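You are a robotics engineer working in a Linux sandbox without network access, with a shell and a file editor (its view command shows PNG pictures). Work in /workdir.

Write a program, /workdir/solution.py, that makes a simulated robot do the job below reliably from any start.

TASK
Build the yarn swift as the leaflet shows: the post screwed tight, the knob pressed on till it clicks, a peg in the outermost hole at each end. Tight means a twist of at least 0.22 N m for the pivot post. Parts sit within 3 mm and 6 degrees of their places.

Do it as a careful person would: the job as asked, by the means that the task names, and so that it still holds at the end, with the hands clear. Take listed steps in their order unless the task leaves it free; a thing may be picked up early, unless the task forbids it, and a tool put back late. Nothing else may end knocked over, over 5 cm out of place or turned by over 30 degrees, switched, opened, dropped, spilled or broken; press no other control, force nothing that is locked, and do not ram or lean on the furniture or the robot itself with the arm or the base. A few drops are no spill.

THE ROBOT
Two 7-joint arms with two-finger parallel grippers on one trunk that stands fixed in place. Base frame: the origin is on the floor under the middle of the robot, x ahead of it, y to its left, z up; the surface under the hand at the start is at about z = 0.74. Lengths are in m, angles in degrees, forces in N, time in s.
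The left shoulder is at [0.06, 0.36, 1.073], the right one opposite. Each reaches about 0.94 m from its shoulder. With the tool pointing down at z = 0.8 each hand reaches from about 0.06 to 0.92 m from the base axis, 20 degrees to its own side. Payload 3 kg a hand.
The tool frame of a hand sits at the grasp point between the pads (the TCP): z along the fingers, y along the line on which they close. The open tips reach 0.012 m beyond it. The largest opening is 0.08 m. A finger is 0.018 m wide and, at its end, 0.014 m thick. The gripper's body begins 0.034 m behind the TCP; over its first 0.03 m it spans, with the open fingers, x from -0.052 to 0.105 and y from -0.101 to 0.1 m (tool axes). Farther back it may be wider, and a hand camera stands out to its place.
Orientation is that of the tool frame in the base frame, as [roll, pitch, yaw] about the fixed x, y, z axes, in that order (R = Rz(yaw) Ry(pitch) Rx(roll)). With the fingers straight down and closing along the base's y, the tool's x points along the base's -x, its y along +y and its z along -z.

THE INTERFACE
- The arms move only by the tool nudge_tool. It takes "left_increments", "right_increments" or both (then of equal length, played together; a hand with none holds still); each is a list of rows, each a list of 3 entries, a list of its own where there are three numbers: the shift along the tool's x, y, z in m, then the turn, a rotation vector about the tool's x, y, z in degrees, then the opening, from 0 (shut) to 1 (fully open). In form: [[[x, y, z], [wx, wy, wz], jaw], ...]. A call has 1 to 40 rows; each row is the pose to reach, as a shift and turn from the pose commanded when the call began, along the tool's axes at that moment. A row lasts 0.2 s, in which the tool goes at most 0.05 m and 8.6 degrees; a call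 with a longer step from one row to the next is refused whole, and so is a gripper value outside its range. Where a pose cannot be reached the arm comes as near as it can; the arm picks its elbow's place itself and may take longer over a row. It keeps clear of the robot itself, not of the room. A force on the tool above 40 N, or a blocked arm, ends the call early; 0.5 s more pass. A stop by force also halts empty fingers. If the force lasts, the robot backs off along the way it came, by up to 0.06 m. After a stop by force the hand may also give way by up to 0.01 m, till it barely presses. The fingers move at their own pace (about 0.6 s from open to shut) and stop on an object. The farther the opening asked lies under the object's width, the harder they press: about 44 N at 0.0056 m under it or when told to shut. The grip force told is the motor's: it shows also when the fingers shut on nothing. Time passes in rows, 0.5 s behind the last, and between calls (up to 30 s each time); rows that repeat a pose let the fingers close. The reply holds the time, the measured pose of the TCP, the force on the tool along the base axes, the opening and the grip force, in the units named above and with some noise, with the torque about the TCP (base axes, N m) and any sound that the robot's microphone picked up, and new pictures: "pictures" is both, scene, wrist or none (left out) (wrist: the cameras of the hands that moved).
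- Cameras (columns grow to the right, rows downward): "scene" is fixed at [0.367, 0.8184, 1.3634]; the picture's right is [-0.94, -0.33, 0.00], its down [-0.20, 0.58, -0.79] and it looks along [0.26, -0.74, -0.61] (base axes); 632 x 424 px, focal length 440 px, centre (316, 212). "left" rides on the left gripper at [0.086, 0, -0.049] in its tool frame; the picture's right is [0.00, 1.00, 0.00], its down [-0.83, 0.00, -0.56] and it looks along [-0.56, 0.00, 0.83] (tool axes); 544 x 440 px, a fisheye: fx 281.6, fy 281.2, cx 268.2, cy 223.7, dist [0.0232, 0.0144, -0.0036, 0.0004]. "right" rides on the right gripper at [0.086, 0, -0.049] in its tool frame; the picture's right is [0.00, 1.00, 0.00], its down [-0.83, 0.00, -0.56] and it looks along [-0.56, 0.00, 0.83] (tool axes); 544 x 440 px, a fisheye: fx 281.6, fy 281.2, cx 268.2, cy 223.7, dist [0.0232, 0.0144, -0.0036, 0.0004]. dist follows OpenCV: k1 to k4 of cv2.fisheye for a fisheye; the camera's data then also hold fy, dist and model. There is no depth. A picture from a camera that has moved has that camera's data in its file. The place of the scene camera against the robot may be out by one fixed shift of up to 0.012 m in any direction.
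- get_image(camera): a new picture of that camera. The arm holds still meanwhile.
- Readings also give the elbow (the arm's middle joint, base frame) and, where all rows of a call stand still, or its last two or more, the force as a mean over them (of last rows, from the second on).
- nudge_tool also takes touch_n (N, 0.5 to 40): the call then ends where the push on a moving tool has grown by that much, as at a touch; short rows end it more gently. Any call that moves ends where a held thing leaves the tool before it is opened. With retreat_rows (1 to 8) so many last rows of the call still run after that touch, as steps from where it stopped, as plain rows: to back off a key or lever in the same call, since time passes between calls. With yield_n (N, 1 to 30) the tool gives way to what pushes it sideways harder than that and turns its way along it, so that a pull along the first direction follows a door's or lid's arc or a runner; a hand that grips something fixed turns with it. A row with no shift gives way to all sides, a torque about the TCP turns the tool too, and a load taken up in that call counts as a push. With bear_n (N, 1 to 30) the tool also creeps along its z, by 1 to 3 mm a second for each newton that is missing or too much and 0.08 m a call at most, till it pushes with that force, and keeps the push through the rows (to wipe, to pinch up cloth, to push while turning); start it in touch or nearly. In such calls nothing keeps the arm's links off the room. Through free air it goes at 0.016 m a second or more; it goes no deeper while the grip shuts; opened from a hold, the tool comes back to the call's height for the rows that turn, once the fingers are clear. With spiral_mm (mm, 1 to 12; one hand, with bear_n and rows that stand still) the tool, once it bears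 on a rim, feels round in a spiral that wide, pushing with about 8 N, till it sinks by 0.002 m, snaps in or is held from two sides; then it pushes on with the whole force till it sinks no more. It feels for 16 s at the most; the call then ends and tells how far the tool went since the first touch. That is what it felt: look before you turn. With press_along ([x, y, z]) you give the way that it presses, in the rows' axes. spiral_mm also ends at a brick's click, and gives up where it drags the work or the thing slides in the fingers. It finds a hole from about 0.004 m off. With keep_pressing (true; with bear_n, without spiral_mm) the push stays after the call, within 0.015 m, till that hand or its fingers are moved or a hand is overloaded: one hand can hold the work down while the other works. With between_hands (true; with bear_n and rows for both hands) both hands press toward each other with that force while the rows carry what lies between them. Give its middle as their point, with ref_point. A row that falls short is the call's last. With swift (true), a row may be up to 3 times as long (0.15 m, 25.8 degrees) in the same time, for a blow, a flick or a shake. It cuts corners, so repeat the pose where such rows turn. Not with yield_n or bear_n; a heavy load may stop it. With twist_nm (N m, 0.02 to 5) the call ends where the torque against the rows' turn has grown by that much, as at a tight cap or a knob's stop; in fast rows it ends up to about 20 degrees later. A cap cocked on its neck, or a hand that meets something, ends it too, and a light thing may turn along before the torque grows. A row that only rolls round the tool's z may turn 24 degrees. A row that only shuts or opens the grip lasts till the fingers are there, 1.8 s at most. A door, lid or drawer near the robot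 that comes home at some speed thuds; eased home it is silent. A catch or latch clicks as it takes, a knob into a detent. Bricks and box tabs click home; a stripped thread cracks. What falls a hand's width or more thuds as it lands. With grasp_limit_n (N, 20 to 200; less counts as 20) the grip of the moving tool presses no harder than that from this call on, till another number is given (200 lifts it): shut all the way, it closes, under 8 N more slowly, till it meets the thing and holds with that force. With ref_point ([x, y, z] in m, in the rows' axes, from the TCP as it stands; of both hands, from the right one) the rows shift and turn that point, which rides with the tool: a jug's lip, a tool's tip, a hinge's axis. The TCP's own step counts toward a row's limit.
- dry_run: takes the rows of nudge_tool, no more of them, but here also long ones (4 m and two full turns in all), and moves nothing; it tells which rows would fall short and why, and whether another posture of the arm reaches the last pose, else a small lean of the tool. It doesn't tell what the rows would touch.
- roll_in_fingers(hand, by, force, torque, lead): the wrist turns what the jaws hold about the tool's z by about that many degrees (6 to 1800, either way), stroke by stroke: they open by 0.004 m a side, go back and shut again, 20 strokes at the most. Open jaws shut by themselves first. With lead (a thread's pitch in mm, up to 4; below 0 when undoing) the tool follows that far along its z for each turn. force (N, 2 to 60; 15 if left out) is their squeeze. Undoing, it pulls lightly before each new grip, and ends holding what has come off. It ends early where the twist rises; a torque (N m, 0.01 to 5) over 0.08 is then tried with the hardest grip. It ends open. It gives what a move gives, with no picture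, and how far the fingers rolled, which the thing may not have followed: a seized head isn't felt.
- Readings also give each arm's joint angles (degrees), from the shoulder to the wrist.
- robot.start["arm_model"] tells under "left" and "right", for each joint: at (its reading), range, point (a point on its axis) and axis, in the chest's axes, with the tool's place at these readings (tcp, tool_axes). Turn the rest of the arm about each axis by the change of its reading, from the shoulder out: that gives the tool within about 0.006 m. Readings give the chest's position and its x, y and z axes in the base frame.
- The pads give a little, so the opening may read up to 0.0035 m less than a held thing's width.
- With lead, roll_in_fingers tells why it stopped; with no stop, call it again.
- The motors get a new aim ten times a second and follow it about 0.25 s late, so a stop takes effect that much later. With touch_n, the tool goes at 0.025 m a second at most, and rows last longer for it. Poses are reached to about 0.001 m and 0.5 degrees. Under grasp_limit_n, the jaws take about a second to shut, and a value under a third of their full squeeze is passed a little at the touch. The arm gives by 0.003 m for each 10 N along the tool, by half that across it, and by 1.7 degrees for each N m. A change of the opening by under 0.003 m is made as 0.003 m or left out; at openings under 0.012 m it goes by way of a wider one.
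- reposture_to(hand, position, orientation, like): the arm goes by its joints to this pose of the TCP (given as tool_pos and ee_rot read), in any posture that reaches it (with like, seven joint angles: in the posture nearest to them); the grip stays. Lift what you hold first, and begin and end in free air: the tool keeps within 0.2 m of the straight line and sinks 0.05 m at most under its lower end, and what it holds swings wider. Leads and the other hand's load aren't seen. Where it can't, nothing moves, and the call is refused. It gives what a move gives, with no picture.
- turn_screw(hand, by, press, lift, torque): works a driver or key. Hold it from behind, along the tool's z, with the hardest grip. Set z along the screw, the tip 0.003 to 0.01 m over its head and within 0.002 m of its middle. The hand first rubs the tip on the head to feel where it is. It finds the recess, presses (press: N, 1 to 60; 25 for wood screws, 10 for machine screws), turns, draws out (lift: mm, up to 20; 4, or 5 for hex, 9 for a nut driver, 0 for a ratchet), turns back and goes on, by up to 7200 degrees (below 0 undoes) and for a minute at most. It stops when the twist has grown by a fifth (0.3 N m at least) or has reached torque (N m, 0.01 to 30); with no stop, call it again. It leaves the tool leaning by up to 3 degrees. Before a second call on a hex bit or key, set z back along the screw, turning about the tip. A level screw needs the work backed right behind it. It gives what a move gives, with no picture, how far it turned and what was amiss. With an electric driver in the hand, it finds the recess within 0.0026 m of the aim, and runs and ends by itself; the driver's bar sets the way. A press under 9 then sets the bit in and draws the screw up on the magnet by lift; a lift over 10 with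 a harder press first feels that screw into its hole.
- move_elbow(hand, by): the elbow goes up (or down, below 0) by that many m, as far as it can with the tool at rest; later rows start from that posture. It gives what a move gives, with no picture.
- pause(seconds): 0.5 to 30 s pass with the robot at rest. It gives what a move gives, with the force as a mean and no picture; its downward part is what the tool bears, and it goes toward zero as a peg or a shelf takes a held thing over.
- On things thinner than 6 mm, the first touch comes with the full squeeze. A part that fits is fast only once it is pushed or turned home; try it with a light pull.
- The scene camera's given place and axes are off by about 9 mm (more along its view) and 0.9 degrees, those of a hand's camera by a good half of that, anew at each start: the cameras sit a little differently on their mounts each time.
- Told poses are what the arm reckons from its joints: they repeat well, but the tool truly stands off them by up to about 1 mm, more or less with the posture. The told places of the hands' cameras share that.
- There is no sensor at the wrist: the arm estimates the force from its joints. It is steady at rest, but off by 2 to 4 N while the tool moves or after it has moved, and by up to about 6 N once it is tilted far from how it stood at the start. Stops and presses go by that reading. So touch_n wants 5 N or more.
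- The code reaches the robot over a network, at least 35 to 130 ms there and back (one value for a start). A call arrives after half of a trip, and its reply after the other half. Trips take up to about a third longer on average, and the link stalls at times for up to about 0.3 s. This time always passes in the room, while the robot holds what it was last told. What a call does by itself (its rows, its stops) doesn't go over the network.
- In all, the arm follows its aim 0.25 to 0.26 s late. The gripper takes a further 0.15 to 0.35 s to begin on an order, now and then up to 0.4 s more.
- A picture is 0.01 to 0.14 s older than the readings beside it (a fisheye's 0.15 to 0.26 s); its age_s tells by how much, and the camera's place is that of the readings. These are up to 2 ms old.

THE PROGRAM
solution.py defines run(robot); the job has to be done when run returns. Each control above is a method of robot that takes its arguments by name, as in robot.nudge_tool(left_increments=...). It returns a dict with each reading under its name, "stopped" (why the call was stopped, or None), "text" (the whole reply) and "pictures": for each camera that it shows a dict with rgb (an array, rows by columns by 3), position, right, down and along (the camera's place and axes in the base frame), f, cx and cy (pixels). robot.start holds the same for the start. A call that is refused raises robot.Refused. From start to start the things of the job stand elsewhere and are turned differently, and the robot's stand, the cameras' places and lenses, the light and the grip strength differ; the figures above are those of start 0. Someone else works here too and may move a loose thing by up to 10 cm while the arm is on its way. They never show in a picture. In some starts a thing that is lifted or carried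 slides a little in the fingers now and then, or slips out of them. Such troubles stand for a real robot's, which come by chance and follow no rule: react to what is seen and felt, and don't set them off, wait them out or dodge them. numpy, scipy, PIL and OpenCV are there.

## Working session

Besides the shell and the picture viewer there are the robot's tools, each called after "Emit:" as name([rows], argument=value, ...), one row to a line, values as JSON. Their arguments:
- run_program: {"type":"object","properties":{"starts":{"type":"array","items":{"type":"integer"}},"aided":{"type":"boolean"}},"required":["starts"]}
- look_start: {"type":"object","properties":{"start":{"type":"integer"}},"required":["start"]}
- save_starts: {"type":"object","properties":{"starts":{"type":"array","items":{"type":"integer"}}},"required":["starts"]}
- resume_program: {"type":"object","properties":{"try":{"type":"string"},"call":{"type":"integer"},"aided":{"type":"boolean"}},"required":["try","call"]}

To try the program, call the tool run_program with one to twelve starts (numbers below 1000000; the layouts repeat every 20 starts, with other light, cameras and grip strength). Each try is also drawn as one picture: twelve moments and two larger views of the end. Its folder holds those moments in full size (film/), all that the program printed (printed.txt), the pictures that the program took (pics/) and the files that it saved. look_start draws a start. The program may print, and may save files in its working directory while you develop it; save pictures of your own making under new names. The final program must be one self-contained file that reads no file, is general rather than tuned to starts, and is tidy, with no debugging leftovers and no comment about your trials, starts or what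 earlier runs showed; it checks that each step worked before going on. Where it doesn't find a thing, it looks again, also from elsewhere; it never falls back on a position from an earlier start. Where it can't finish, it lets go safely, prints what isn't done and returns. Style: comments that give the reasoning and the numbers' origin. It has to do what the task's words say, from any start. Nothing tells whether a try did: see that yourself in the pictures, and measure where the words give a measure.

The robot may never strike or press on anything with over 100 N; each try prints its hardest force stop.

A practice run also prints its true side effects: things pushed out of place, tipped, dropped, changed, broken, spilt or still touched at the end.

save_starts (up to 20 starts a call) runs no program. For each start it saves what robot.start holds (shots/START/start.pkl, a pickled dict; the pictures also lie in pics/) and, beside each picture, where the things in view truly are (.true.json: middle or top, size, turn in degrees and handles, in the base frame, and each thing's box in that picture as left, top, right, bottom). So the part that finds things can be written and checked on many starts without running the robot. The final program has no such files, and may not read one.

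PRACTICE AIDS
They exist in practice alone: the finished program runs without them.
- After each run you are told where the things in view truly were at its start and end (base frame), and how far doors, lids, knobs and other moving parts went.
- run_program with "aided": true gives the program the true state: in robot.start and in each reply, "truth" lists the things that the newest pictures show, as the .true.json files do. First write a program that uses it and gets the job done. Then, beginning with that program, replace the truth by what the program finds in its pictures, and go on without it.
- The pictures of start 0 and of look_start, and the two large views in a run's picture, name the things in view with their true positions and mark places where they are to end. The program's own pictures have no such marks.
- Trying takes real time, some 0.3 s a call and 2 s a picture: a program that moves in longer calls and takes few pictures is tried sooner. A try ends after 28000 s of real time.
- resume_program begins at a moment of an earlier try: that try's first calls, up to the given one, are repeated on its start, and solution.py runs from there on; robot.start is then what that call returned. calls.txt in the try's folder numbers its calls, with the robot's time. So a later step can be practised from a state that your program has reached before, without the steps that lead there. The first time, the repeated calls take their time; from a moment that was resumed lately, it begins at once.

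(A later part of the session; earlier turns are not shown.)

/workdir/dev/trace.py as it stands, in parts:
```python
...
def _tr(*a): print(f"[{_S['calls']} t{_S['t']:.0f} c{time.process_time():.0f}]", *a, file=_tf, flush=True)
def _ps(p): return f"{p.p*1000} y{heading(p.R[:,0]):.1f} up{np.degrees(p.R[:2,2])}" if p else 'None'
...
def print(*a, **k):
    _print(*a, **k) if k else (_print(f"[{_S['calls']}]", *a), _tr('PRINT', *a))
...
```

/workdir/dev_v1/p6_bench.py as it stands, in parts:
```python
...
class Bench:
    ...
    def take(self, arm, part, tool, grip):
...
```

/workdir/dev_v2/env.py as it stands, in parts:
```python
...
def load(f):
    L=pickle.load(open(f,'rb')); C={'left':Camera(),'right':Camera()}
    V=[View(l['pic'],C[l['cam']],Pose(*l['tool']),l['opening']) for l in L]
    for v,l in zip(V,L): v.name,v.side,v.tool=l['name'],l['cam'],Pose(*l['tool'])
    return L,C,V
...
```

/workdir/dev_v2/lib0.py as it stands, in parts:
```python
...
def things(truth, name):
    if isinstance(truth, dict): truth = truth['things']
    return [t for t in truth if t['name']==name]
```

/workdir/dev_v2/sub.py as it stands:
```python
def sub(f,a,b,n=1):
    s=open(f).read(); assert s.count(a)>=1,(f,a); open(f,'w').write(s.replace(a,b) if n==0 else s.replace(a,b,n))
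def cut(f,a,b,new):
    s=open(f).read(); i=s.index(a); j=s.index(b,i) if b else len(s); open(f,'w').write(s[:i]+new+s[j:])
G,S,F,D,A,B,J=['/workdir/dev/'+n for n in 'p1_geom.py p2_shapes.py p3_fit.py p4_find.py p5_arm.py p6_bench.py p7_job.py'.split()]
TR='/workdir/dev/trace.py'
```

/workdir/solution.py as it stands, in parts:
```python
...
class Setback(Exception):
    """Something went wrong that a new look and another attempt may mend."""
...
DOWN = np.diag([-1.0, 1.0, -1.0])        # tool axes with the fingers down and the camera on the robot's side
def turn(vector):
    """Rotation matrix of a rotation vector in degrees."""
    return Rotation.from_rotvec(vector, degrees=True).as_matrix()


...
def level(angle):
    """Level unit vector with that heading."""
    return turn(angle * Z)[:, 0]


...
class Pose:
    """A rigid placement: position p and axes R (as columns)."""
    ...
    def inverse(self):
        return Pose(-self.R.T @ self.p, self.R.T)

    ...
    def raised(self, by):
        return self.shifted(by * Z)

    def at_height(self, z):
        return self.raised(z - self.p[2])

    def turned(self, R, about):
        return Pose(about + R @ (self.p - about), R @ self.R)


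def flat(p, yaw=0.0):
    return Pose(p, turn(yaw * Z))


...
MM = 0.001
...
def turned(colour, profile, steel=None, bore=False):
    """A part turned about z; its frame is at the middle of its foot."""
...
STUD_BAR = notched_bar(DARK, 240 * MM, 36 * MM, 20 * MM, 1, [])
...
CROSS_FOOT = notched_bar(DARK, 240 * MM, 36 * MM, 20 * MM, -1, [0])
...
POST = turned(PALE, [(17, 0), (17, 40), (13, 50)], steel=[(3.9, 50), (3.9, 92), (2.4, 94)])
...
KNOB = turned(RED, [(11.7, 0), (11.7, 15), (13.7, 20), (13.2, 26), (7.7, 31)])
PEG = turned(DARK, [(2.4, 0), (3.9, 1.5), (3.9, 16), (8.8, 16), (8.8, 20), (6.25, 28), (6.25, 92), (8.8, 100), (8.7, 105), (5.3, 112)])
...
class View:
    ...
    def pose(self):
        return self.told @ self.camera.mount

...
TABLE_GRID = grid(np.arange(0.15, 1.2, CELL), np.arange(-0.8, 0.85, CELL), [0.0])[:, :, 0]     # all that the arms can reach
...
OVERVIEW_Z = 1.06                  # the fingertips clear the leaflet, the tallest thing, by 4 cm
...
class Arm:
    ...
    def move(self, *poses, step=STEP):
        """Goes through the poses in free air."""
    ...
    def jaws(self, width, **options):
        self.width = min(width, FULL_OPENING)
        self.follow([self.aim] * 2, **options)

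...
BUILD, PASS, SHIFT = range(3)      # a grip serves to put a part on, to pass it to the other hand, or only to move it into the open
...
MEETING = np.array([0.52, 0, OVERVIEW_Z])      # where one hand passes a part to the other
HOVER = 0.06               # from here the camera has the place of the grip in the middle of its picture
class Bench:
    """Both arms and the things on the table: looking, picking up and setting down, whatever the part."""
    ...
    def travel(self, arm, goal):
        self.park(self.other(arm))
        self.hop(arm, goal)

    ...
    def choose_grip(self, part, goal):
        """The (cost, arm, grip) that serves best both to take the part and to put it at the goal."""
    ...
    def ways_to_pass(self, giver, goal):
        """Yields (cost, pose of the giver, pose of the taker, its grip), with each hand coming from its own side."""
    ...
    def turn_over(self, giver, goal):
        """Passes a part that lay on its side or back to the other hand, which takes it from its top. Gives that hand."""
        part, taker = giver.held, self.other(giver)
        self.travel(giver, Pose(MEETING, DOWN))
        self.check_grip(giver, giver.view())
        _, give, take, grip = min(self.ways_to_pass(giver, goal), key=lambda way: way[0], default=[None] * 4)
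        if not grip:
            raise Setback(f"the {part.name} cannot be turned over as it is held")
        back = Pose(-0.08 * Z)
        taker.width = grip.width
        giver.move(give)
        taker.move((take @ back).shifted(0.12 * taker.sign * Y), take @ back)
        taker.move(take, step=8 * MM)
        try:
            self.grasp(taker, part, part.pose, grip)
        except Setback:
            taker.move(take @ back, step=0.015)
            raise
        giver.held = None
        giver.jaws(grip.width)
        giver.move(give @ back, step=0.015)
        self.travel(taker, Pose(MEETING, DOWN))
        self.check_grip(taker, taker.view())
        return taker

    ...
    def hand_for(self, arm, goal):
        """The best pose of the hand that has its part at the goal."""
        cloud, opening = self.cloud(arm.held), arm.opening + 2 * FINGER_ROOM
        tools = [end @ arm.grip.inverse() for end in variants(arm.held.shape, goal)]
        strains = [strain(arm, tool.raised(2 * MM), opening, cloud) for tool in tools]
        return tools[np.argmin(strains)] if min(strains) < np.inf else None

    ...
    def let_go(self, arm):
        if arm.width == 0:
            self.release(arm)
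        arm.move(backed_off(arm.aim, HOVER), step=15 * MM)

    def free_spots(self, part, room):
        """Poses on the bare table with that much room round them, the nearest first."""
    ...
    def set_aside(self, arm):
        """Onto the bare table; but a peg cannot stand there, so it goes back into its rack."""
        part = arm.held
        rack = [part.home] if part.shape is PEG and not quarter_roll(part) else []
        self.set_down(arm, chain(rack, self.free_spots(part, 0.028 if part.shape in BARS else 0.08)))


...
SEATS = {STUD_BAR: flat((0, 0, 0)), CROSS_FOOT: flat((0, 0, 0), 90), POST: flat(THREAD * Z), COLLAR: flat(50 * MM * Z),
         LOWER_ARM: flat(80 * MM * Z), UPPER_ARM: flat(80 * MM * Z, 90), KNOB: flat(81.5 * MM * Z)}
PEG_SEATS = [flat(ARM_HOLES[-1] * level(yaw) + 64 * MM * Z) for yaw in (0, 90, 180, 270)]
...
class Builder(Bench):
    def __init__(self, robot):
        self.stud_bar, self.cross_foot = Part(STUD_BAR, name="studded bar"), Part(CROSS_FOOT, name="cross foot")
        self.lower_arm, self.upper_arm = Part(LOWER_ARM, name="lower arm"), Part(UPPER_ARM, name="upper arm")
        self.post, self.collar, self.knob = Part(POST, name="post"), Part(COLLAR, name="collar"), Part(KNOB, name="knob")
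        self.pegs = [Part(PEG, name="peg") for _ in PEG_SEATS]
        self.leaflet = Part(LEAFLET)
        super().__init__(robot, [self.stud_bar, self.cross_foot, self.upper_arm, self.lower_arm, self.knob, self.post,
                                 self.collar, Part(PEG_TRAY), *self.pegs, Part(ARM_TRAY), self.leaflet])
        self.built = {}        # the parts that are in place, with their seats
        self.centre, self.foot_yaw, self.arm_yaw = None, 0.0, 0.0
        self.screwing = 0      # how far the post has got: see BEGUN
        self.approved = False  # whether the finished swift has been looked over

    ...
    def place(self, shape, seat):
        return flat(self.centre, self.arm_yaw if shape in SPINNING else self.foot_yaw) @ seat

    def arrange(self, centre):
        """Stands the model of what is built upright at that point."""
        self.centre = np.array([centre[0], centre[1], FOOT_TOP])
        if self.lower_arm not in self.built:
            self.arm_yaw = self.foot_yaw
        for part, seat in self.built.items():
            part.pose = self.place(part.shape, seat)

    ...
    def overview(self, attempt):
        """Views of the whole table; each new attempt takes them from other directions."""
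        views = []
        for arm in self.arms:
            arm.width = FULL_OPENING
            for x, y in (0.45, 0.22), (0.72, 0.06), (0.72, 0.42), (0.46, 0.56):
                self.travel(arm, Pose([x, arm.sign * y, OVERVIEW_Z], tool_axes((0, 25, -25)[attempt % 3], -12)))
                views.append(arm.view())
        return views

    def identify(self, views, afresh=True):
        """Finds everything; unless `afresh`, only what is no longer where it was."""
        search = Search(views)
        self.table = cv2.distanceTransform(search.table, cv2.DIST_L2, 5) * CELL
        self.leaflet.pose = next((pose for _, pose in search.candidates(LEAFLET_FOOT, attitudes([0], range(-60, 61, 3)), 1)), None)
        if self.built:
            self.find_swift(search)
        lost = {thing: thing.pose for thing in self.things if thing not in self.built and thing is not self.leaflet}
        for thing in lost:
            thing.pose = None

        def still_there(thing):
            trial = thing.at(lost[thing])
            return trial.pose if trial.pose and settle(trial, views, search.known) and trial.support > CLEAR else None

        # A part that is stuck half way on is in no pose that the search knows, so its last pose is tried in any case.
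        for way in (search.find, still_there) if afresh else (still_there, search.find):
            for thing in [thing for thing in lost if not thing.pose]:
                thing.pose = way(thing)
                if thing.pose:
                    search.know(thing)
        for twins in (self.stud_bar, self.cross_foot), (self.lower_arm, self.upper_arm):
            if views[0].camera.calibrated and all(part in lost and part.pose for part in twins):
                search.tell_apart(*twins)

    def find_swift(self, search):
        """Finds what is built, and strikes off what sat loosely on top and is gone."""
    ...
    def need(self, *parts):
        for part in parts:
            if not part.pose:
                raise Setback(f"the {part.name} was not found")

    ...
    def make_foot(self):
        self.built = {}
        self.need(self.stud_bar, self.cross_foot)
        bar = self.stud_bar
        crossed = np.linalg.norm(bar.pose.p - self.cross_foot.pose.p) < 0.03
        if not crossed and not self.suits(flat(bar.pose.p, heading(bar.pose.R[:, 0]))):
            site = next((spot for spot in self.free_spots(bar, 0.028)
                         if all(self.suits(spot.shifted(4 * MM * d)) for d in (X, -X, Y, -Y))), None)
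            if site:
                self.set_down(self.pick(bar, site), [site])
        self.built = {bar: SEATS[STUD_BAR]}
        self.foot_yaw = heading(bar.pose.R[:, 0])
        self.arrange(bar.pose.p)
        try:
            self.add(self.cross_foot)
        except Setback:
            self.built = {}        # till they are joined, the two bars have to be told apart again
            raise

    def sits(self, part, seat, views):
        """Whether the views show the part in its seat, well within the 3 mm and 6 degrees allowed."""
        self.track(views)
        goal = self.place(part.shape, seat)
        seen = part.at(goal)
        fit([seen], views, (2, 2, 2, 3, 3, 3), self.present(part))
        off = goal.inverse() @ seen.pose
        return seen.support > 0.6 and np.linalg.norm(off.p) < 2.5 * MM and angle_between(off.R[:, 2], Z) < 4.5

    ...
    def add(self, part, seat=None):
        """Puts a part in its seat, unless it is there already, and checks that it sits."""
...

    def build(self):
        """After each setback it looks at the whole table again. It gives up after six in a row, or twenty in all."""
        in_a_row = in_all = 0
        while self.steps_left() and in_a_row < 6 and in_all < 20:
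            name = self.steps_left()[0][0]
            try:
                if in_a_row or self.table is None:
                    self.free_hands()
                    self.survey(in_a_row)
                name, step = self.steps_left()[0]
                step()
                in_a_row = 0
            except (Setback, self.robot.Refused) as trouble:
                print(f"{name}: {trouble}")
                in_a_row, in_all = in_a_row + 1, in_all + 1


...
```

```bash
cd /workdir; python - <<'E'
exec(open('/workdir/dev/sub.py').read())
sub(J,'''        if self.built:
            self.find_swift(search)
''','''        if self.cross_foot in self.built:
            self.find_swift(search)
        else:
            self.built = {}        # till they are joined, the two foot bars have to be told apart again
''')
cut(J,'''        try:
            self.add(self.cross_foot)''','    def sits(','''        self.add(self.cross_foot)

''')
sub(J,'''        self.built = {}
        self.need(self.stud_bar''','''        self.need(self.stud_bar''')
sub(B,'''        taker.move(take, step=8 * MM)
        try:
''','''        try:
            taker.move(take, step=8 * MM)
''')
cut(J,'        for arm in self.arms:\n            if arm.held:','    def build(','''        for arm in self.arms:
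            low = arm.aim.p[2] < OVERVIEW_Z - HOVER
            if arm.held:
                arm.jaws(0)
            if arm.held and arm.opening > 2 * MM:
                if low:
                    arm.move(arm.aim.raised(0.05), step=0.01)
                else:
                    self.travel(arm, Pose(MEETING, DOWN))
                self.set_aside(arm)
            elif low:
                with suppress(Setback):      # at the end of its reach the hand cannot go straight up all the way
                    self.let_go(arm)
            arm.held = None

''')
E
cat > dev/inject.py <<'E'

# ---- dev: drop parts on purpose, once each, to practise the recovery
_rng = np.random.default_rng(); _pick = Bench.pick; _todo = {POST: 1, KNOB: 1, PEG: int(_rng.integers(1, 5))}
def _pick_drop(self, part, goal):
    arm = _pick(self, part, goal)
    if part.shape in _todo:
        _todo[part.shape] -= 1
        if _todo[part.shape] == 0:
            arm.move(arm.aim.at_height(max(.895, arm.aim.p[2] + .02)))
            arm.move(arm.aim.turned(turn({POST: 22, KNOB: 35, PEG: 12}[part.shape] * level(_rng.uniform(0, 360))), arm.aim.p))
            _tr('INJECT', part.name, _ps(part.pose)); arm.held = None; arm.jaws(.06)
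            raise Setback('dropped on purpose')
    return arm
Bench.pick = _pick_drop
E
cat > dev/mk.sh <<'E'
#!/bin/sh
# mk.sh [final | extra.py]
cd /workdir && cat dev/p[0-9]_*.py > solution.py
[ "$1" = final ] || cat dev/trace.py $1 >> solution.py
python -c "import runpy;runpy.run_path('solution.py')" && rm -f trace.txt && wc -l solution.py
E
cat > dev/t20.py <<'E'
# offline: grips and passes for lying parts
exec(open('/workdir/dev/runlib.py').read())
class R: start=pickle.load(open('/workdir/shots/0/start.pkl','rb'))
b=Builder(R); b.table=np.ones(TABLE_GRID.shape[:2]); b.things[7].pose=flat([.5,-.3,.74])
b.built={b.stud_bar:SEATS[STUD_BAR],b.cross_foot:SEATS[CROSS_FOOT]}; b.arrange([.58,.03,0])
for part,r in (b.post,17),(b.knob,12.5),(b.pegs[0],8.8):
    goal=b.place(part.shape,SEATS.get(part.shape) or PEG_SEATS[3])
    for yaw in range(0,360,60):
        t0=time.time(); part.pose=Pose([.47,-.3,.745+r*MM],turn(yaw*Z)@turn(90*Y)@turn(33*Z)); part.pose=part.pose@Pose(-part.shape.height/2*Z)
        c,arm,g=b.choose_grip(part,goal); 
        if not g: print(part.name,yaw,'none'); continue
        tool=part.pose@g.pose; s=f"{part.name} {yaw} cost {c:.1f} {arm.side} use {g.use} z {tool.p[2]*1000:.1f} dir {tool.R[:,2]} cam {g.pose.R[2,0]:.1f} {time.time()-t0:.1f}s"
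        arm.held,arm.grip,arm.opening=part,g.pose.inverse(),g.thickness
        if g.use==PASS:
            W=list(b.ways_to_pass(arm,goal)); c,give,take,gg=min(W,key=lambda w:w[0]); s+=f" | {len(W)} {c:.1f} give z{give.R[:,2]} x{give.R[:,0]} take {take.p*1000} z{take.R[:,2]} x{take.R[:,0]}"
        else:
            spot=next(b.free_spots(part,.08)); t=b.hand_for(arm,spot); s+=f" | spot {spot.p*1000} {spot.R[:,2]} {t and t.R[:,2]}"
        print(s,f'{time.time()-t0:.1f}s'); arm.held=None
    part.pose=None
E
python dev/t20.py
```

```text
post 0 cost 0.0 right use 1 z 762.0 dir [ 0. -0. -1.] cam -1.0 0.1s | 22 2.8 give z[ 0.1  1.  -0. ] x[-0. -0. -1.] take [ 520.    0. 1106.] z[ 0.  0. -1.] x[-0.5  0.9  0. ] 0.5s
post 60 cost 0.4 right use 1 z 762.0 dir [ 0.  0. -1.] cam -1.0 0.0s | 22 2.8 give z[ 0.1  1.  -0. ] x[-0. -0. -1.] take [ 520.    0. 1106.] z[ 0.  0. -1.] x[-0.5  0.9  0. ] 0.4s
post 120 cost 0.8 right use 1 z 762.0 dir [ 0.  0. -1.] cam -1.0 0.0s | 22 2.8 give z[ 0.1  1.  -0. ] x[-0. -0. -1.] take [ 520.    0. 1106.] z[ 0.  0. -1.] x[-0.5  0.9  0. ] 0.5s
post 180 cost 1.2 right use 1 z 762.0 dir [ 0.  0. -1.] cam -1.0 0.1s | 22 2.8 give z[ 0.1  1.  -0. ] x[-0. -0. -1.] take [ 520.    0. 1106.] z[ 0.  0. -1.] x[-0.5  0.9  0. ] 0.5s
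post 240 cost 2.6 left use 1 z 762.0 dir [-0. -0. -1.] cam -1.0 0.1s | 22 2.8 give z[-0.1 -1.  -0. ] x[ 0.  0. -1.] take [ 520.    0. 1106.] z[ 0.  0. -1.] x[-0.5 -0.9  0. ] 0.5s
post 300 cost 0.4 right use 1 z 762.0 dir [ 0. -0. -1.] cam -1.0 0.1s | 22 2.8 give z[ 0.1  1.  -0. ] x[-0. -0. -1.] take [ 520.    0. 1106.] z[ 0.  0. -1.] x[-0.5  0.9  0. ] 0.5s
knob 0 cost 1.8 right use 1 z 760.5 dir [ 0. -0. -1.] cam -1.0 0.0s | 10 5.3 give z[ 0.1  1.  -0. ] x[-0. -0. -1.] take [ 520.2    3.  1085. ] z[-0.  -0.3 -1. ] x[ 0.   1.  -0.3] 1.0s
knob 60 cost 2.2 right use 1 z 760.5 dir [ 0.  0. -1.] cam -1.0 0.0s | 10 5.3 give z[ 0.1  1.  -0. ] x[-0. -0. -1.] take [ 520.2    3.  1085. ] z[-0.  -0.3 -1. ] x[ 0.   1.  -0.3] 1.0s
knob 120 cost 2.6 right use 1 z 760.5 dir [ 0.  0. -1.] cam -1.0 0.1s | 10 5.3 give z[ 0.1  1.  -0. ] x[-0. -0. -1.] take [ 520.2    3.  1085. ] z[-0.  -0.3 -1. ] x[ 0.   1.  -0.3] 1.0s
knob 180 cost 3.0 right use 1 z 760.5 dir [ 0.  0. -1.] cam -1.0 0.1s | 10 5.3 give z[ 0.1  1.  -0. ] x[-0. -0. -1.] take [ 520.2    3.  1085. ] z[-0.  -0.3 -1. ] x[ 0.   1.  -0.3] 1.1s
knob 240 cost 4.8 left use 1 z 760.5 dir [-0. -0. -1.] cam -1.0 0.2s | 9 5.3 give z[-0.1 -1.  -0. ] x[ 0.  0. -1.] take [ 519.8   -3.  1085. ] z[-0.   0.3 -1. ] x[ 0.  -1.  -0.3] 1.2s
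knob 300 cost 2.2 right use 1 z 760.5 dir [ 0. -0. -1.] cam -1.0 0.0s | 10 5.3 give z[ 0.1  1.  -0. ] x[-0. -0. -1.] take [ 520.2    3.  1085. ] z[-0.  -0.3 -1. ] x[ 0.   1.  -0.3] 1.1s
peg 0 cost 3.6 right use 1 z 760.8 dir [ 0. -0. -1.] cam -1.0 0.1s | 92 2.9 give z[ 0.1  1.  -0. ] x[-0. -0. -1.] take [ 520.4    7.  1097. ] z[ 0.  0. -1.] x[0. 1. 0.] 2.7s
peg 60 cost 4.0 right use 1 z 760.8 dir [ 0.  0. -1.] cam -1.0 0.1s | 92 2.9 give z[ 0.1  1.  -0. ] x[-0. -0. -1.] take [ 520.4    7.  1097. ] z[ 0.  0. -1.] x[0. 1. 0.] 2.6s
peg 120 cost 4.4 right use 1 z 760.8 dir [ 0.  0. -1.] cam -1.0 0.1s | 92 2.9 give z[ 0.1  1.  -0. ] x[-0. -0. -1.] take [ 520.4    7.  1097. ] z[ 0.  0. -1.] x[0. 1. 0.] 2.6s
peg 180 cost 4.8 right use 1 z 760.8 dir [ 0.  0. -1.] cam -1.0 0.2s | 92 2.9 give z[ 0.1  1.  -0. ] x[-0. -0. -1.] take [ 520.4    7.  1097. ] z[ 0.  0. -1.] x[0. 1. 0.] 2.5s
peg 240 cost 6.5 left use 1 z 760.8 dir [-0. -0. -1.] cam -1.0 0.2s | 91 2.9 give z[-0.1 -1.  -0. ] x[ 0.  0. -1.] take [ 519.6   -7.  1097. ] z[ 0.  0. -1.] x[ 0. -1.  0.] 2.6s
peg 300 cost 4.0 right use 1 z 760.8 dir [ 0. -0. -1.] cam -1.0 0.1s | 92 2.9 give z[ 0.1  1.  -0. ] x[-0. -0. -1.] take [ 520.4    7.  1097. ] z[ 0.  0. -1.] x[0. 1. 0.] 2.6s
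```

```bash
cd /workdir; dev/mk.sh dev/inject.py
```

```text
1715 solution.py
```

Emit:
run_program(starts=[60,61,62,63,64,65,66,67,68,73,75,79], aided=true)

```text
start 60: the program ran to its end; ended at 345 s after 126 calls; force stops 0; side effects: none; picture: runs/027_start60/film.png
truly, at the start (base frame, m): studded foot bar middle [0.704, 0.068, 0.758], turned -109.0 degrees; cross foot middle [0.64, 0.278, 0.76], turned -25.0 degrees; bearing collar middle [0.507, -0.187, 0.751], turned -97.0 degrees; notched arm middle [0.726, 0.469, 0.762], turned -8.0 degrees; notched arm middle [0.717, 0.402, 0.762], turned -8.0 degrees; yarn peg middle [0.657, -0.199, 0.803], turned -97.0 degrees; yarn peg middle [0.651, -0.243, 0.803], turned -97.0 degrees; yarn peg middle [0.645, -0.288, 0.803], turned -97.0 degrees; yarn peg middle [0.639, -0.333, 0.803], turned -97.0 degrees; pivot post middle [0.556, -0.314, 0.792], turned -97.0 degrees; axle knob middle [0.499, -0.246, 0.76], turned -97.0 degrees; blue peg tray middle [0.569, -0.255, 0.751], turned -97.0 degrees; blue arm tray middle [0.716, 0.398, 0.746], turned -98.0 degrees
truly, at the end (base frame, m): studded foot bar middle [0.704, 0.068, 0.758], turned -109.0 degrees; cross foot middle [0.64, 0.278, 0.76], turned -25.0 degrees; bearing collar middle [0.507, -0.187, 0.751], turned -97.0 degrees; notched arm middle [0.726, 0.469, 0.762], turned -8.0 degrees; notched arm middle [0.717, 0.402, 0.762], turned -8.0 degrees; yarn peg middle [0.657, -0.199, 0.803], turned -97.0 degrees; yarn peg middle [0.651, -0.243, 0.803], turned -97.0 degrees; yarn peg middle [0.645, -0.288, 0.803], turned -97.0 degrees; yarn peg middle [0.639, -0.333, 0.803], turned -97.0 degrees; pivot post middle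 [0.556, -0.314, 0.792], turned -97.0 degrees; axle knob middle [0.499, -0.246, 0.76], turned -97.0 degrees
[19] crossing the foot bars: the parts were not found
[50] crossing the foot bars: the studded bar was not found
[69] crossing the foot bars: the studded bar was not found
[87] crossing the foot bars: the studded bar was not found
[106] crossing the foot bars: the studded bar was not found
[125] crossing the foot bars: the studded bar was not found
[126] Not done: crossing the foot bars; standing the post on the stud; screwing the post down; tightening the post; putting on the collar; putting on the lower arm; putting on the upper arm; putting on the knob; pressing the knob on; putting in a peg; putting in a peg; putting in a peg; putting in a peg; looking the swift over

start 61: the program ran to its end; ended at 454 s after 195 calls; force stops 1, the hardest at 41 N; side effects: none; picture: runs/027_start61/film.png
truly, at the start (base frame, m): studded foot bar middle [0.606, -0.039, 0.758], turned -125.0 degrees; cross foot middle [0.577, 0.173, 0.751], turned -19.0 degrees; bearing collar middle [0.434, -0.272, 0.751], turned -103.0 degrees; notched arm middle [0.754, 0.429, 0.749], turned -13.0 degrees; notched arm middle [0.678, 0.31, 0.762], turned -13.0 degrees; yarn peg middle [0.582, -0.298, 0.803], turned -103.0 degrees; yarn peg middle [0.572, -0.341, 0.803], turned -103.0 degrees; yarn peg middle [0.562, -0.385, 0.803], turned -103.0 degrees; yarn peg middle [0.552, -0.429, 0.803], turned -103.0 degrees; pivot post middle [0.471, -0.403, 0.792], turned -103.0 degrees; axle knob middle [0.421, -0.33, 0.76], turned -103.0 degrees; blue peg tray middle [0.489, -0.346, 0.751], turned -103.0 degrees; blue arm tray middle [0.677, 0.306, 0.746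], turned -103.0 degrees
truly, at the end (base frame, m): studded foot bar middle [0.606, -0.039, 0.758], turned -125.0 degrees; cross foot middle [0.606, -0.039, 0.752], turned -35.0 degrees; bearing collar middle [0.434, -0.272, 0.751], turned -103.0 degrees; notched arm middle [0.754, 0.429, 0.749], turned -13.0 degrees; notched arm middle [0.678, 0.31, 0.762], turned -13.0 degrees; yarn peg middle [0.582, -0.298, 0.803], turned -103.0 degrees; yarn peg middle [0.572, -0.341, 0.803], turned -103.0 degrees; yarn peg middle [0.562, -0.385, 0.803], turned -103.0 degrees; yarn peg middle [0.552, -0.429, 0.803], turned -103.0 degrees; pivot post middle [0.414, -0.104, 0.757], turned -90.0 degrees; axle knob middle [0.408, -0.321, 0.76], turned -79.0 degrees; blue peg tray middle [0.489, -0.346, 0.751], turned -103.0 degrees
[79] standing the post on the stud: dropped on purpose
[136] standing the post on the stud: the right hand did not get to its place (it fell short)
[138] standing the post on the stud: the right hand did not get to its place (stopped in row 3 (left hand): the held thing left the tool; the commanded pose is now the measured one)
[176] standing the post on the stud: the right hand did not get to its place (stopped in row 8 (right hand): the force on the tool passed its limit at 41 N (the readings are from after the stop); the commanded pose is now the measured one)
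[178] standing the post on the stud: the right hand did not get to its place (stopped in row 6 (right hand): the held thing left the tool; the commanded pose is now the measured one)
[182] standing the post on the stud: the left hand did not get to its place (it fell short)
[195] Not done: standing the post on the stud; screwing the post down; tightening the post; putting on the collar; putting on the lower arm; putting on the upper arm; putting on the knob; pressing the knob on; putting in a peg; putting in a peg; putting in a peg; putting in a peg; looking the swift over

start 62: the program ran to its end; ended at 326 s after 144 calls; force stops 0; side effects: ys post is still touched; picture: runs/027_start62/film.png
truly, at the start (base frame, m): studded foot bar middle [0.583, 0.006, 0.758], turned -111.0 degrees; cross foot middle [0.458, 0.194, 0.759], turned -93.0 degrees; bearing collar middle [0.414, -0.24, 0.751], turned -74.0 degrees; notched arm middle [0.592, 0.493, 0.749], turned -6.0 degrees; notched arm middle [0.562, 0.337, 0.762], turned -6.0 degrees; yarn peg middle [0.556, -0.191, 0.803], turned -74.0 degrees; yarn peg middle [0.569, -0.234, 0.803], turned -74.0 degrees; yarn peg middle [0.581, -0.277, 0.803], turned -74.0 degrees; yarn peg middle [0.594, -0.321, 0.803], turned -74.0 degrees; pivot post middle [0.51, -0.337, 0.792], turned -74.0 degrees; axle knob middle [0.431, -0.298, 0.76], turned -74.0 degrees; blue peg tray middle [0.498, -0.278, 0.751], turned -74.0 degrees; blue arm tray middle [0.562, 0.333, 0.746], turned -96.0 degrees
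truly, at the end (base frame, m): studded foot bar middle [0.568, 0.02, 0.758], turned -110.0 degrees; cross foot middle [0.568, 0.02, 0.752], turned -20.0 degrees; bearing collar middle [0.414, -0.24, 0.751], turned -74.0 degrees; notched arm middle [0.592, 0.493, 0.749], turned -6.0 degrees; notched arm middle [0.562, 0.337, 0.762], turned -6.0 degrees; yarn peg middle [0.556, -0.191, 0.803], turned -74.0 degrees; yarn peg middle [0.569, -0.234, 0.803], turned -74.0 degrees; yarn peg middle [0.581, -0.277, 0.803], turned -74.0 degrees; yarn peg middle [0.594, -0.321, 0.803], turned -74.0 degrees; pivot post middle [0.542, 0.0, 1.069], turned -71.0 degrees; axle knob middle [0.417, -0.295, 0.76], turned -67.0 degrees; blue peg tray middle [0.498, -0.278, 0.751], turned -74.0 degrees
[100] standing the post on the stud: dropped on purpose
[134] standing the post on the stud: the post cannot be turned over as it is held
[136] standing the post on the stud: there is no room to put the post down
[138] standing the post on the stud: there is no room to put the post down
[140] standing the post on the stud: there is no room to put the post down
[142] standing the post on the stud: there is no room to put the post down
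[144] clearing the hands: there is no room to put the post down
[144] Not done: standing the post on the stud; screwing the post down; tightening the post; putting on the collar; putting on the lower arm; putting on the upper arm; putting on the knob; pressing the knob on; putting in a peg; putting in a peg; putting in a peg; putting in a peg; looking the swift over

start 63: the program ran to its end; ended at 582 s after 246 calls; force stops 0; side effects: none; picture: runs/027_start63/film.png
truly, at the start (base frame, m): studded foot bar middle [0.526, -0.093, 0.758], turned -87.0 degrees; cross foot middle [0.688, 0.007, 0.759], turned 99.0 degrees; bearing collar middle [0.384, -0.412, 0.751], turned -83.0 degrees; notched arm middle [0.613, 0.271, 0.762], turned -15.0 degrees; notched arm middle [0.599, 0.173, 0.762], turned -9.0 degrees; yarn peg middle [0.532, -0.386, 0.803], turned -83.0 degrees; yarn peg middle [0.537, -0.431, 0.803], turned -83.0 degrees; yarn peg middle [0.543, -0.475, 0.803], turned -83.0 degrees; yarn peg middle [0.549, -0.52, 0.803], turned -83.0 degrees; pivot post middle [0.463, -0.523, 0.792], turned -83.0 degrees; axle knob middle [0.391, -0.472, 0.76], turned -83.0 degrees; blue peg tray middle [0.461, -0.463, 0.751], turned -83.0 degrees; blue arm tray middle [0.598, 0.169, 0.746], turned -99.0 degrees
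truly, at the end (base frame, m): studded foot bar middle [0.526, -0.094, 0.758], turned -87.0 degrees; cross foot middle [0.526, -0.094, 0.752], turned -177.0 degrees; bearing collar middle [0.384, -0.412, 0.751], turned -83.0 degrees; notched arm middle [0.613, 0.271, 0.762], turned -15.0 degrees; notched arm middle [0.599, 0.173, 0.762], turned -9.0 degrees; yarn peg middle [0.532, -0.386, 0.803], turned -83.0 degrees; yarn peg middle [0.537, -0.43, 0.803], turned -83.0 degrees; yarn peg middle [0.543, -0.475, 0.803], turned -83.0 degrees; yarn peg middle [0.548, -0.52, 0.803], turned -83.0 degrees; pivot post middle [0.422, -0.224, 0.757], turned 90.0 degrees; axle knob middle [0.383, -0.451, 0.76], turned -80.0 degrees; blue peg tray middle [0.461, -0.463, 0.751], turned -83.0 degrees
[81] standing the post on the stud: dropped on purpose
[140] standing the post on the stud: the right hand did not get to its place (stopped in row 8 (left hand): the held thing left the tool; the commanded pose is now the measured one)
[177] standing the post on the stud: the right hand did not get to its place (it fell short)
[179] standing the post on the stud: the right hand did not get to its place (stopped in row 4 (right hand): the held thing left the tool; the commanded pose is now the measured one)
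[228] standing the post on the stud: the right hand did not get to its place (it fell short)
[230] standing the post on the stud: the right hand did not get to its place (stopped in row 5 (right hand): the held thing left the tool; the commanded pose is now the measured one)
[246] Not done: standing the post on the stud; screwing the post down; tightening the post; putting on the collar; putting on the lower arm; putting on the upper arm; putting on the knob; pressing the knob on; putting in a peg; putting in a peg; putting in a peg; putting in a peg; looking the swift over

start 64: the program ran to its end; ended at 1303 s after 598 calls; force stops 0; side effects: none; picture: runs/027_start64/film.png
truly, at the start (base frame, m): studded foot bar middle [0.681, 0.049, 0.758], turned -86.0 degrees; cross foot middle [0.624, 0.317, 0.764], turned 15.0 degrees; bearing collar middle [0.606, -0.2, 0.751], turned -79.0 degrees; notched arm middle [0.566, 0.577, 0.758], turned -148.0 degrees; notched arm middle [0.622, 0.436, 0.762], turned 6.0 degrees; yarn peg middle [0.752, -0.164, 0.803], turned -79.0 degrees; yarn peg middle [0.761, -0.208, 0.803], turned -79.0 degrees; yarn peg middle [0.769, -0.252, 0.803], turned -79.0 degrees; yarn peg middle [0.778, -0.296, 0.803], turned -79.0 degrees; pivot post middle [0.693, -0.305, 0.792], turned -79.0 degrees; axle knob middle [0.618, -0.259, 0.76], turned -79.0 degrees; blue arm tray middle [0.623, 0.432, 0.746], turned -84.0 degrees; blue peg tray middle [0.687, -0.245, 0.751], turned -79.0 degrees; yarn swift leaflet middle [1.009, 0.098, 0.873], turned -88.0 degrees
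truly, at the end (base frame, m): studded foot bar middle [0.647, 0.034, 0.758], turned -89.0 degrees; cross foot middle [0.647, 0.034, 0.752], turned 1.0 degrees; bearing collar middle [0.646, 0.034, 0.819], turned -80.0 degrees; notched arm middle [0.647, 0.034, 0.834], turned 91.0 degrees; notched arm middle [0.646, 0.034, 0.834], turned 2.0 degrees; yarn peg middle [0.651, -0.129, 0.883], turned -80.0 degrees; yarn peg middle [0.643, 0.197, 0.883], turned -79.0 degrees; yarn peg middle [0.809, -0.261, 0.762], turned -93.0 degrees; yarn peg middle [0.809, 0.038, 0.883], turned -96.0 degrees; pivot post middle [0.647, 0.034, 0.81], turned -74.0 degrees; axle knob middle [0.647, 0.034, 0.86], turned 0.0 degrees; blue arm tray middle [0.623, 0.432, 0.746], turned -84.0 degrees
[100] standing the post on the stud: dropped on purpose
[329] putting on the knob: dropped on purpose
[420] putting in a peg: dropped on purpose
[476] putting in a peg: the peg is not where it was
[499] putting in a peg: the peg is not where it was
[523] putting in a peg: the peg is not where it was
[548] putting in a peg: no hand can get at the peg
[571] putting in a peg: the peg is not where it was
[595] putting in a peg: the peg is not where it was
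[598] Not done: putting in a peg; looking the swift over

start 65: the program ran to its end; ended at 306 s after 127 calls; force stops 0; side effects: ys post is still touched; picture: runs/027_start65/film.png
truly, at the start (base frame, m): studded foot bar middle [0.568, -0.068, 0.758], turned -110.0 degrees; cross foot middle [0.527, 0.163, 0.751], turned -20.0 degrees; bearing collar middle [0.429, -0.306, 0.751], turned -105.0 degrees; notched arm middle [0.709, 0.375, 0.762], turned -17.0 degrees; notched arm middle [0.689, 0.31, 0.762], turned -17.0 degrees; yarn peg middle [0.576, -0.338, 0.803], turned -105.0 degrees; yarn peg middle [0.564, -0.382, 0.803], turned -105.0 degrees; yarn peg middle [0.552, -0.425, 0.803], turned -105.0 degrees; yarn peg middle [0.541, -0.469, 0.803], turned -105.0 degrees; pivot post middle [0.46, -0.439, 0.792], turned -105.0 degrees; axle knob middle [0.413, -0.364, 0.76], turned -105.0 degrees; blue peg tray middle [0.481, -0.383, 0.751], turned -105.0 degrees; yarn swift leaflet middle [0.903, -0.118, 0.873], turned -105.0 degrees; blue arm tray middle [0.687, 0.306, 0.746], turned -107.0 degrees
truly, at the end (base frame, m): studded foot bar middle [0.568, -0.068, 0.758], turned -110.0 degrees; cross foot middle [0.568, -0.069, 0.752], turned -20.0 degrees; bearing collar middle [0.429, -0.306, 0.751], turned -105.0 degrees; notched arm middle [0.709, 0.375, 0.762], turned -17.0 degrees; notched arm middle [0.689, 0.31, 0.762], turned -17.0 degrees; yarn peg middle [0.576, -0.338, 0.803], turned -105.0 degrees; yarn peg middle [0.564, -0.382, 0.803], turned -105.0 degrees; yarn peg middle [0.552, -0.425, 0.803], turned -105.0 degrees; yarn peg middle [0.541, -0.469, 0.803], turned -105.0 degrees; pivot post middle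 [0.493, 0.0, 1.058], turned 86.0 degrees; axle knob middle [0.413, -0.364, 0.76], turned -105.0 degrees
[79] standing the post on the stud: dropped on purpose
[116] standing the post on the stud: the fingers missed the post
[119] standing the post on the stud: there is no room to put the post down
[121] standing the post on the stud: there is no room to put the post down
[123] standing the post on the stud: there is no room to put the post down
[125] standing the post on the stud: there is no room to put the post down
[127] clearing the hands: there is no room to put the post down
[127] Not done: standing the post on the stud; screwing the post down; tightening the post; putting on the collar; putting on the lower arm; putting on the upper arm; putting on the knob; pressing the knob on; putting in a peg; putting in a peg; putting in a peg; putting in a peg; looking the swift over

start 66: the program ran to its end; ended at 463 s after 196 calls; force stops 0; side effects: none; picture: runs/027_start66/film.png
truly, at the start (base frame, m): studded foot bar middle [0.52, 0.018, 0.758], turned -94.0 degrees; cross foot middle [0.36, 0.021, 0.751], turned 68.0 degrees; bearing collar middle [0.382, -0.312, 0.751], turned -85.0 degrees; notched arm middle [0.492, 0.383, 0.762], turned 7.0 degrees; notched arm middle [0.5, 0.315, 0.762], turned 7.0 degrees; yarn peg middle [0.531, -0.292, 0.803], turned -85.0 degrees; yarn peg middle [0.535, -0.337, 0.803], turned -85.0 degrees; yarn peg middle [0.539, -0.381, 0.803], turned -85.0 degrees; yarn peg middle [0.543, -0.426, 0.803], turned -85.0 degrees; pivot post middle [0.458, -0.426, 0.792], turned -85.0 degrees; axle knob middle [0.388, -0.372, 0.76], turned -85.0 degrees; blue peg tray middle [0.457, -0.366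, 0.751], turned -85.0 degrees; blue arm tray middle [0.5, 0.311, 0.746], turned -83.0 degrees; yarn swift leaflet middle [0.827, -0.036, 0.873], turned -93.0 degrees
truly, at the end (base frame, m): studded foot bar middle [0.52, 0.018, 0.758], turned -94.0 degrees; cross foot middle [0.52, 0.018, 0.752], turned -4.0 degrees; bearing collar middle [0.382, -0.312, 0.751], turned -85.0 degrees; notched arm middle [0.492, 0.383, 0.762], turned 7.0 degrees; notched arm middle [0.5, 0.315, 0.762], turned 7.0 degrees; yarn peg middle [0.531, -0.292, 0.803], turned -85.0 degrees; yarn peg middle [0.535, -0.336, 0.803], turned -85.0 degrees; yarn peg middle [0.539, -0.381, 0.803], turned -85.0 degrees; yarn peg middle [0.543, -0.426, 0.803], turned -85.0 degrees; pivot post middle [0.525, -0.404, 0.777], turned -78.0 degrees; axle knob middle [0.388, -0.372, 0.76], turned -85.0 degrees; blue peg tray middle [0.457, -0.366, 0.751], turned -85.0 degrees; blue arm tray middle [0.5, 0.311, 0.746], turned -83.0 degrees
[80] standing the post on the stud: dropped on purpose
[104] standing the post on the stud: no hand can get at the post
[123] standing the post on the stud: the post is not where it was
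[146] standing the post on the stud: no hand can get at the post
[169] standing the post on the stud: no hand can get at the post
[194] standing the post on the stud: no hand can get at the post
[196] Not done: standing the post on the stud; screwing the post down; tightening the post; putting on the collar; putting on the lower arm; putting on the upper arm; putting on the knob; pressing the knob on; putting in a peg; putting in a peg; putting in a peg; putting in a peg; looking the swift over

start 67: the program ran to its end; ended at 654 s after 277 calls; force stops 0; side effects: none; picture: runs/027_start67/film.png
truly, at the start (base frame, m): studded foot bar middle [0.606, 0.12, 0.758], turned -97.0 degrees; cross foot middle [0.649, 0.327, 0.758], turned 7.0 degrees; bearing collar middle [0.477, -0.149, 0.751], turned -100.0 degrees; notched arm middle [0.533, 0.622, 0.757], turned -15.0 degrees; notched arm middle [0.567, 0.465, 0.762], turned 3.0 degrees; yarn peg middle [0.626, -0.167, 0.803], turned -100.0 degrees; yarn peg middle [0.619, -0.211, 0.803], turned -100.0 degrees; yarn peg middle [0.612, -0.255, 0.803], turned -100.0 degrees; yarn peg middle [0.604, -0.3, 0.803], turned -100.0 degrees; pivot post middle [0.522, -0.278, 0.792], turned -100.0 degrees; axle knob middle [0.467, -0.208, 0.76], turned -100.0 degrees; blue peg tray middle [0.536, -0.22, 0.751], turned -100.0 degrees; blue arm tray middle [0.567, 0.461, 0.746], turned -87.0 degrees; yarn swift leaflet middle [0.932, 0.138, 0.873], turned -97.0 degrees
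truly, at the end (base frame, m): studded foot bar middle [0.592, 0.119, 0.758], turned -97.0 degrees; cross foot middle [0.592, 0.118, 0.752], turned -7.0 degrees; bearing collar middle [0.477, -0.149, 0.751], turned -100.0 degrees; notched arm middle [0.533, 0.622, 0.757], turned -15.0 degrees; notched arm middle [0.567, 0.465, 0.762], turned 3.0 degrees; yarn peg middle [0.626, -0.167, 0.803], turned -100.0 degrees; yarn peg middle [0.625, -0.207, 0.804], turned -98.0 degrees; yarn peg middle [0.612, -0.255, 0.803], turned -100.0 degrees; yarn peg middle [0.604, -0.3, 0.803], turned -100.0 degrees; pivot post middle [0.593, -0.237, 0.766], turned -70.0 degrees; axle knob middle [0.467, -0.208, 0.76], turned -100.0 degrees; blue arm tray middle [0.567, 0.461, 0.746], turned -87.0 degrees
[101] standing the post on the stud: dropped on purpose
[125] standing the post on the stud: no hand can get at the post
[175] standing the post on the stud: got no firm hold of the post
[226] standing the post on the stud: got no firm hold of the post
[250] standing the post on the stud: no hand can get at the post
[274] standing the post on the stud: no hand can get at the post
[277] Not done: standing the post on the stud; screwing the post down; tightening the post; putting on the collar; putting on the lower arm; putting on the upper arm; putting on the knob; pressing the knob on; putting in a peg; putting in a peg; putting in a peg; putting in a peg; looking the swift over

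start 68: the program ran to its end; ended at 495 s after 200 calls; force stops 0; side effects: none; picture: runs/027_start68/film.png
truly, at the start (base frame, m): studded foot bar middle [0.586, 0.071, 0.758], turned -102.0 degrees; cross foot middle [0.502, 0.177, 0.751], turned -75.0 degrees; bearing collar middle [0.44, -0.188, 0.751], turned -104.0 degrees; notched arm middle [0.681, 0.511, 0.762], turned 151.0 degrees; notched arm middle [0.63, 0.404, 0.762], turned -10.0 degrees; yarn peg middle [0.588, -0.217, 0.803], turned -104.0 degrees; yarn peg middle [0.577, -0.261, 0.803], turned -104.0 degrees; yarn peg middle [0.566, -0.304, 0.803], turned -104.0 degrees; yarn peg middle [0.555, -0.348, 0.803], turned -104.0 degrees; pivot post middle [0.474, -0.32, 0.792], turned -104.0 degrees; axle knob middle [0.426, -0.246, 0.76], turned -104.0 degrees; blue peg tray middle [0.494, -0.263, 0.751], turned -104.0 degrees; blue arm tray middle [0.629, 0.4, 0.746], turned -100.0 degrees
truly, at the end (base frame, m): studded foot bar middle [0.586, 0.071, 0.758], turned -102.0 degrees; cross foot middle [0.586, 0.071, 0.752], turned -11.0 degrees; bearing collar middle [0.44, -0.188, 0.751], turned -104.0 degrees; notched arm middle [0.681, 0.511, 0.762], turned 151.0 degrees; notched arm middle [0.63, 0.404, 0.762], turned -10.0 degrees; yarn peg middle [0.588, -0.217, 0.803], turned -104.0 degrees; yarn peg middle [0.577, -0.261, 0.803], turned -104.0 degrees; yarn peg middle [0.566, -0.304, 0.803], turned -104.0 degrees; yarn peg middle [0.555, -0.348, 0.803], turned -104.0 degrees; pivot post middle [0.536, -0.372, 0.762], turned -119.0 degrees; axle knob middle [0.426, -0.246, 0.76], turned -104.0 degrees; blue arm tray middle [0.629, 0.4, 0.746],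 turned -100.0 degrees; blue peg tray middle [0.494, -0.263, 0.751], turned -104.0 degrees
[79] standing the post on the stud: dropped on purpose
[102] standing the post on the stud: no hand can get at the post
[126] standing the post on the stud: no hand can get at the post
[150] standing the post on the stud: no hand can get at the post
[174] standing the post on the stud: no hand can get at the post
[197] standing the post on the stud: no hand can get at the post
[200] Not done: standing the post on the stud; screwing the post down; tightening the post; putting on the collar; putting on the lower arm; putting on the upper arm; putting on the knob; pressing the knob on; putting in a peg; putting in a peg; putting in a peg; putting in a peg; looking the swift over

start 73: the program ran to its end; ended at 730 s after 348 calls; force stops 0; side effects: ys knob is still touched; picture: runs/027_start73/film.png
truly, at the start (base frame, m): studded foot bar middle [0.479, 0.033, 0.758], turned -88.0 degrees; cross foot middle [0.363, 0.001, 0.751], turned 69.0 degrees; bearing collar middle [0.381, -0.324, 0.751], turned -68.0 degrees; notched arm middle [0.391, 0.486, 0.759], turned 151.0 degrees; notched arm middle [0.457, 0.351, 0.762], turned 2.0 degrees; yarn peg middle [0.516, -0.26, 0.803], turned -68.0 degrees; yarn peg middle [0.534, -0.302, 0.803], turned -68.0 degrees; yarn peg middle [0.551, -0.344, 0.803], turned -68.0 degrees; yarn peg middle [0.568, -0.385, 0.803], turned -68.0 degrees; pivot post middle [0.486, -0.411, 0.792], turned -68.0 degrees; axle knob middle [0.403, -0.38, 0.76], turned -68.0 degrees; blue peg tray middle [0.468, -0.353, 0.751], turned -68.0 degrees; blue arm tray middle [0.457, 0.347, 0.746], turned -88.0 degrees
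truly, at the end (base frame, m): studded foot bar middle [0.478, 0.032, 0.758], turned -89.0 degrees; cross foot middle [0.478, 0.032, 0.752], turned 1.0 degrees; bearing collar middle [0.478, 0.032, 0.819], turned -66.0 degrees; notched arm middle [0.478, 0.032, 0.834], turned 91.0 degrees; notched arm middle [0.479, 0.032, 0.834], turned 1.0 degrees; yarn peg middle [0.521, -0.258, 0.803], turned -68.0 degrees; yarn peg middle [0.538, -0.299, 0.803], turned -68.0 degrees; yarn peg middle [0.554, -0.341, 0.803], turned -68.0 degrees; yarn peg middle [0.571, -0.383, 0.803], turned -68.0 degrees; pivot post middle [0.478, 0.032, 0.81], turned -71.0 degrees; axle knob middle [0.532, 0.0, 1.061], turned -32.0 degrees; blue arm tray middle [0.457, 0.347, 0.746], turned -88.0 degrees; yarn swift leaflet middle [0.825, 0.055, 0.873], turned -90.0 degrees
[82] standing the post on the stud: dropped on purpose
[307] putting on the knob: dropped on purpose
[338] putting on the knob: the knob cannot be turned over as it is held
[340] putting on the knob: there is no room to put the knob down
[342] putting on the knob: there is no room to put the knob down
[344] putting on the knob: there is no room to put the knob down
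[346] putting on the knob: there is no room to put the knob down
[348] clearing the hands: there is no room to put the knob down
[348] Not done: putting on the knob; pressing the knob on; putting in a peg; putting in a peg; putting in a peg; putting in a peg; looking the swift over

start 75: the program ran to its end; ended at 567 s after 244 calls; force stops 0; side effects: none; picture: runs/027_start75/film.png
truly, at the start (base frame, m): studded foot bar middle [0.55, 0.009, 0.758], turned -83.0 degrees; cross foot middle [0.518, 0.231, 0.761], turned -21.0 degrees; bearing collar middle [0.344, -0.296, 0.751], turned -74.0 degrees; notched arm middle [0.619, 0.413, 0.762], turned -6.0 degrees; notched arm middle [0.612, 0.345, 0.762], turned -6.0 degrees; yarn peg middle [0.486, -0.248, 0.803], turned -74.0 degrees; yarn peg middle [0.498, -0.291, 0.803], turned -74.0 degrees; yarn peg middle [0.511, -0.335, 0.803], turned -74.0 degrees; yarn peg middle [0.523, -0.378, 0.803], turned -74.0 degrees; pivot post middle [0.439, -0.394, 0.792], turned -74.0 degrees; axle knob middle [0.36, -0.354, 0.76], turned -74.0 degrees; yarn swift leaflet middle [0.896, -0.053, 0.873], turned -101.0 degrees; blue peg tray middle [0.428, -0.335, 0.751], turned -74.0 degrees; blue arm tray middle [0.611, 0.341, 0.746], turned -96.0 degrees
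truly, at the end (base frame, m): studded foot bar middle [0.55, 0.009, 0.758], turned -83.0 degrees; cross foot middle [0.55, 0.009, 0.752], turned 7.0 degrees; bearing collar middle [0.344, -0.296, 0.751], turned -74.0 degrees; notched arm middle [0.619, 0.413, 0.762], turned -6.0 degrees; notched arm middle [0.612, 0.345, 0.762], turned -6.0 degrees; yarn peg middle [0.486, -0.248, 0.803], turned -71.0 degrees; yarn peg middle [0.498, -0.292, 0.803], turned -77.0 degrees; yarn peg middle [0.511, -0.335, 0.803], turned -74.0 degrees; yarn peg middle [0.523, -0.378, 0.803], turned -74.0 degrees; pivot post middle [0.448, 0.119, 0.787], turned -17.0 degrees; axle knob middle [0.36, -0.354, 0.76], turned -74.0 degrees; blue peg tray middle [0.428, -0.335, 0.751], turned -74.0 degrees; blue arm tray middle [0.611, 0.341, 0.746], turned -96.0 degrees
[79] standing the post on the stud: dropped on purpose
[106] standing the post on the stud: the post does not show in the fingers
[152] standing the post on the stud: the right hand did not get to its place (it fell short)
[154] standing the post on the stud: the right hand did not get to its place (stopped in row 4 (right hand): the held thing left the tool; the commanded pose is now the measured one)
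[192] standing the post on the stud: the post is not where it was
[230] standing the post on the stud: the left hand did not get to its place (stopped in row 8 (left hand): the held thing left the tool; the commanded pose is now the measured one)
[244] Not done: standing the post on the stud; screwing the post down; tightening the post; putting on the collar; putting on the lower arm; putting on the upper arm; putting on the knob; pressing the knob on; putting in a peg; putting in a peg; putting in a peg; putting in a peg; looking the swift over

start 79: the program ran to its end; ended at 633 s after 289 calls; force stops 0; side effects: none; picture: runs/027_start79/film.png
truly, at the start (base frame, m): studded foot bar middle [0.57, 0.127, 0.758], turned -61.0 degrees; cross foot middle [0.418, 0.2, 0.759], turned -68.0 degrees; bearing collar middle [0.516, -0.205, 0.751], turned -49.0 degrees; notched arm middle [0.425, 0.568, 0.749], turned 19.0 degrees; notched arm middle [0.472, 0.395, 0.762], turned 23.0 degrees; yarn peg middle [0.625, -0.102, 0.803], turned -49.0 degrees; yarn peg middle [0.654, -0.136, 0.803], turned -49.0 degrees; yarn peg middle [0.683, -0.17, 0.803], turned -49.0 degrees; yarn peg middle [0.713, -0.204, 0.803], turned -49.0 degrees; pivot post middle [0.643, -0.254, 0.792], turned -49.0 degrees; axle knob middle [0.555, -0.25, 0.76], turned -49.0 degrees; blue peg tray middle [0.608, -0.205, 0.751], turned -49.0 degrees; blue arm tray middle [0.473, 0.391, 0.746], turned -67.0 degrees; yarn swift leaflet middle [0.904, 0.202, 0.873], turned -79.0 degrees
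truly, at the end (base frame, m): studded foot bar middle [0.57, 0.127, 0.758], turned -61.0 degrees; cross foot middle [0.694, 0.091, 0.751], turned -91.0 degrees; bearing collar middle [0.516, -0.205, 0.751], turned -49.0 degrees; notched arm middle [0.425, 0.568, 0.749], turned 19.0 degrees; notched arm middle [0.472, 0.395, 0.762], turned 23.0 degrees; yarn peg middle [0.625, -0.102, 0.803], turned -49.0 degrees; yarn peg middle [0.654, -0.136, 0.803], turned -49.0 degrees; yarn peg middle [0.683, -0.17, 0.803], turned -49.0 degrees; yarn peg middle [0.713, -0.204, 0.803], turned -49.0 degrees; pivot post middle [0.643, -0.254, 0.792], turned -49.0 degrees; axle knob middle [0.555, -0.25, 0.76], turned -49.0 degrees; blue arm tray middle [0.473, 0.391, 0.746], turned -67.0 degrees
[58] crossing the foot bars: the cross foot does not show in the fingers
[101] crossing the foot bars: the cross foot does not show in the fingers
[144] crossing the foot bars: the cross foot does not show in the fingers
[188] crossing the foot bars: the cross foot does not show in the fingers
[231] crossing the foot bars: the cross foot does not show in the fingers
[275] crossing the foot bars: the cross foot does not show in the fingers
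[289] Not done: crossing the foot bars; standing the post on the stud; screwing the post down; tightening the post; putting on the collar; putting on the lower arm; putting on the upper arm; putting on the knob; pressing the knob on; putting in a peg; putting in a peg; putting in a peg; putting in a peg; looking the swift over
```

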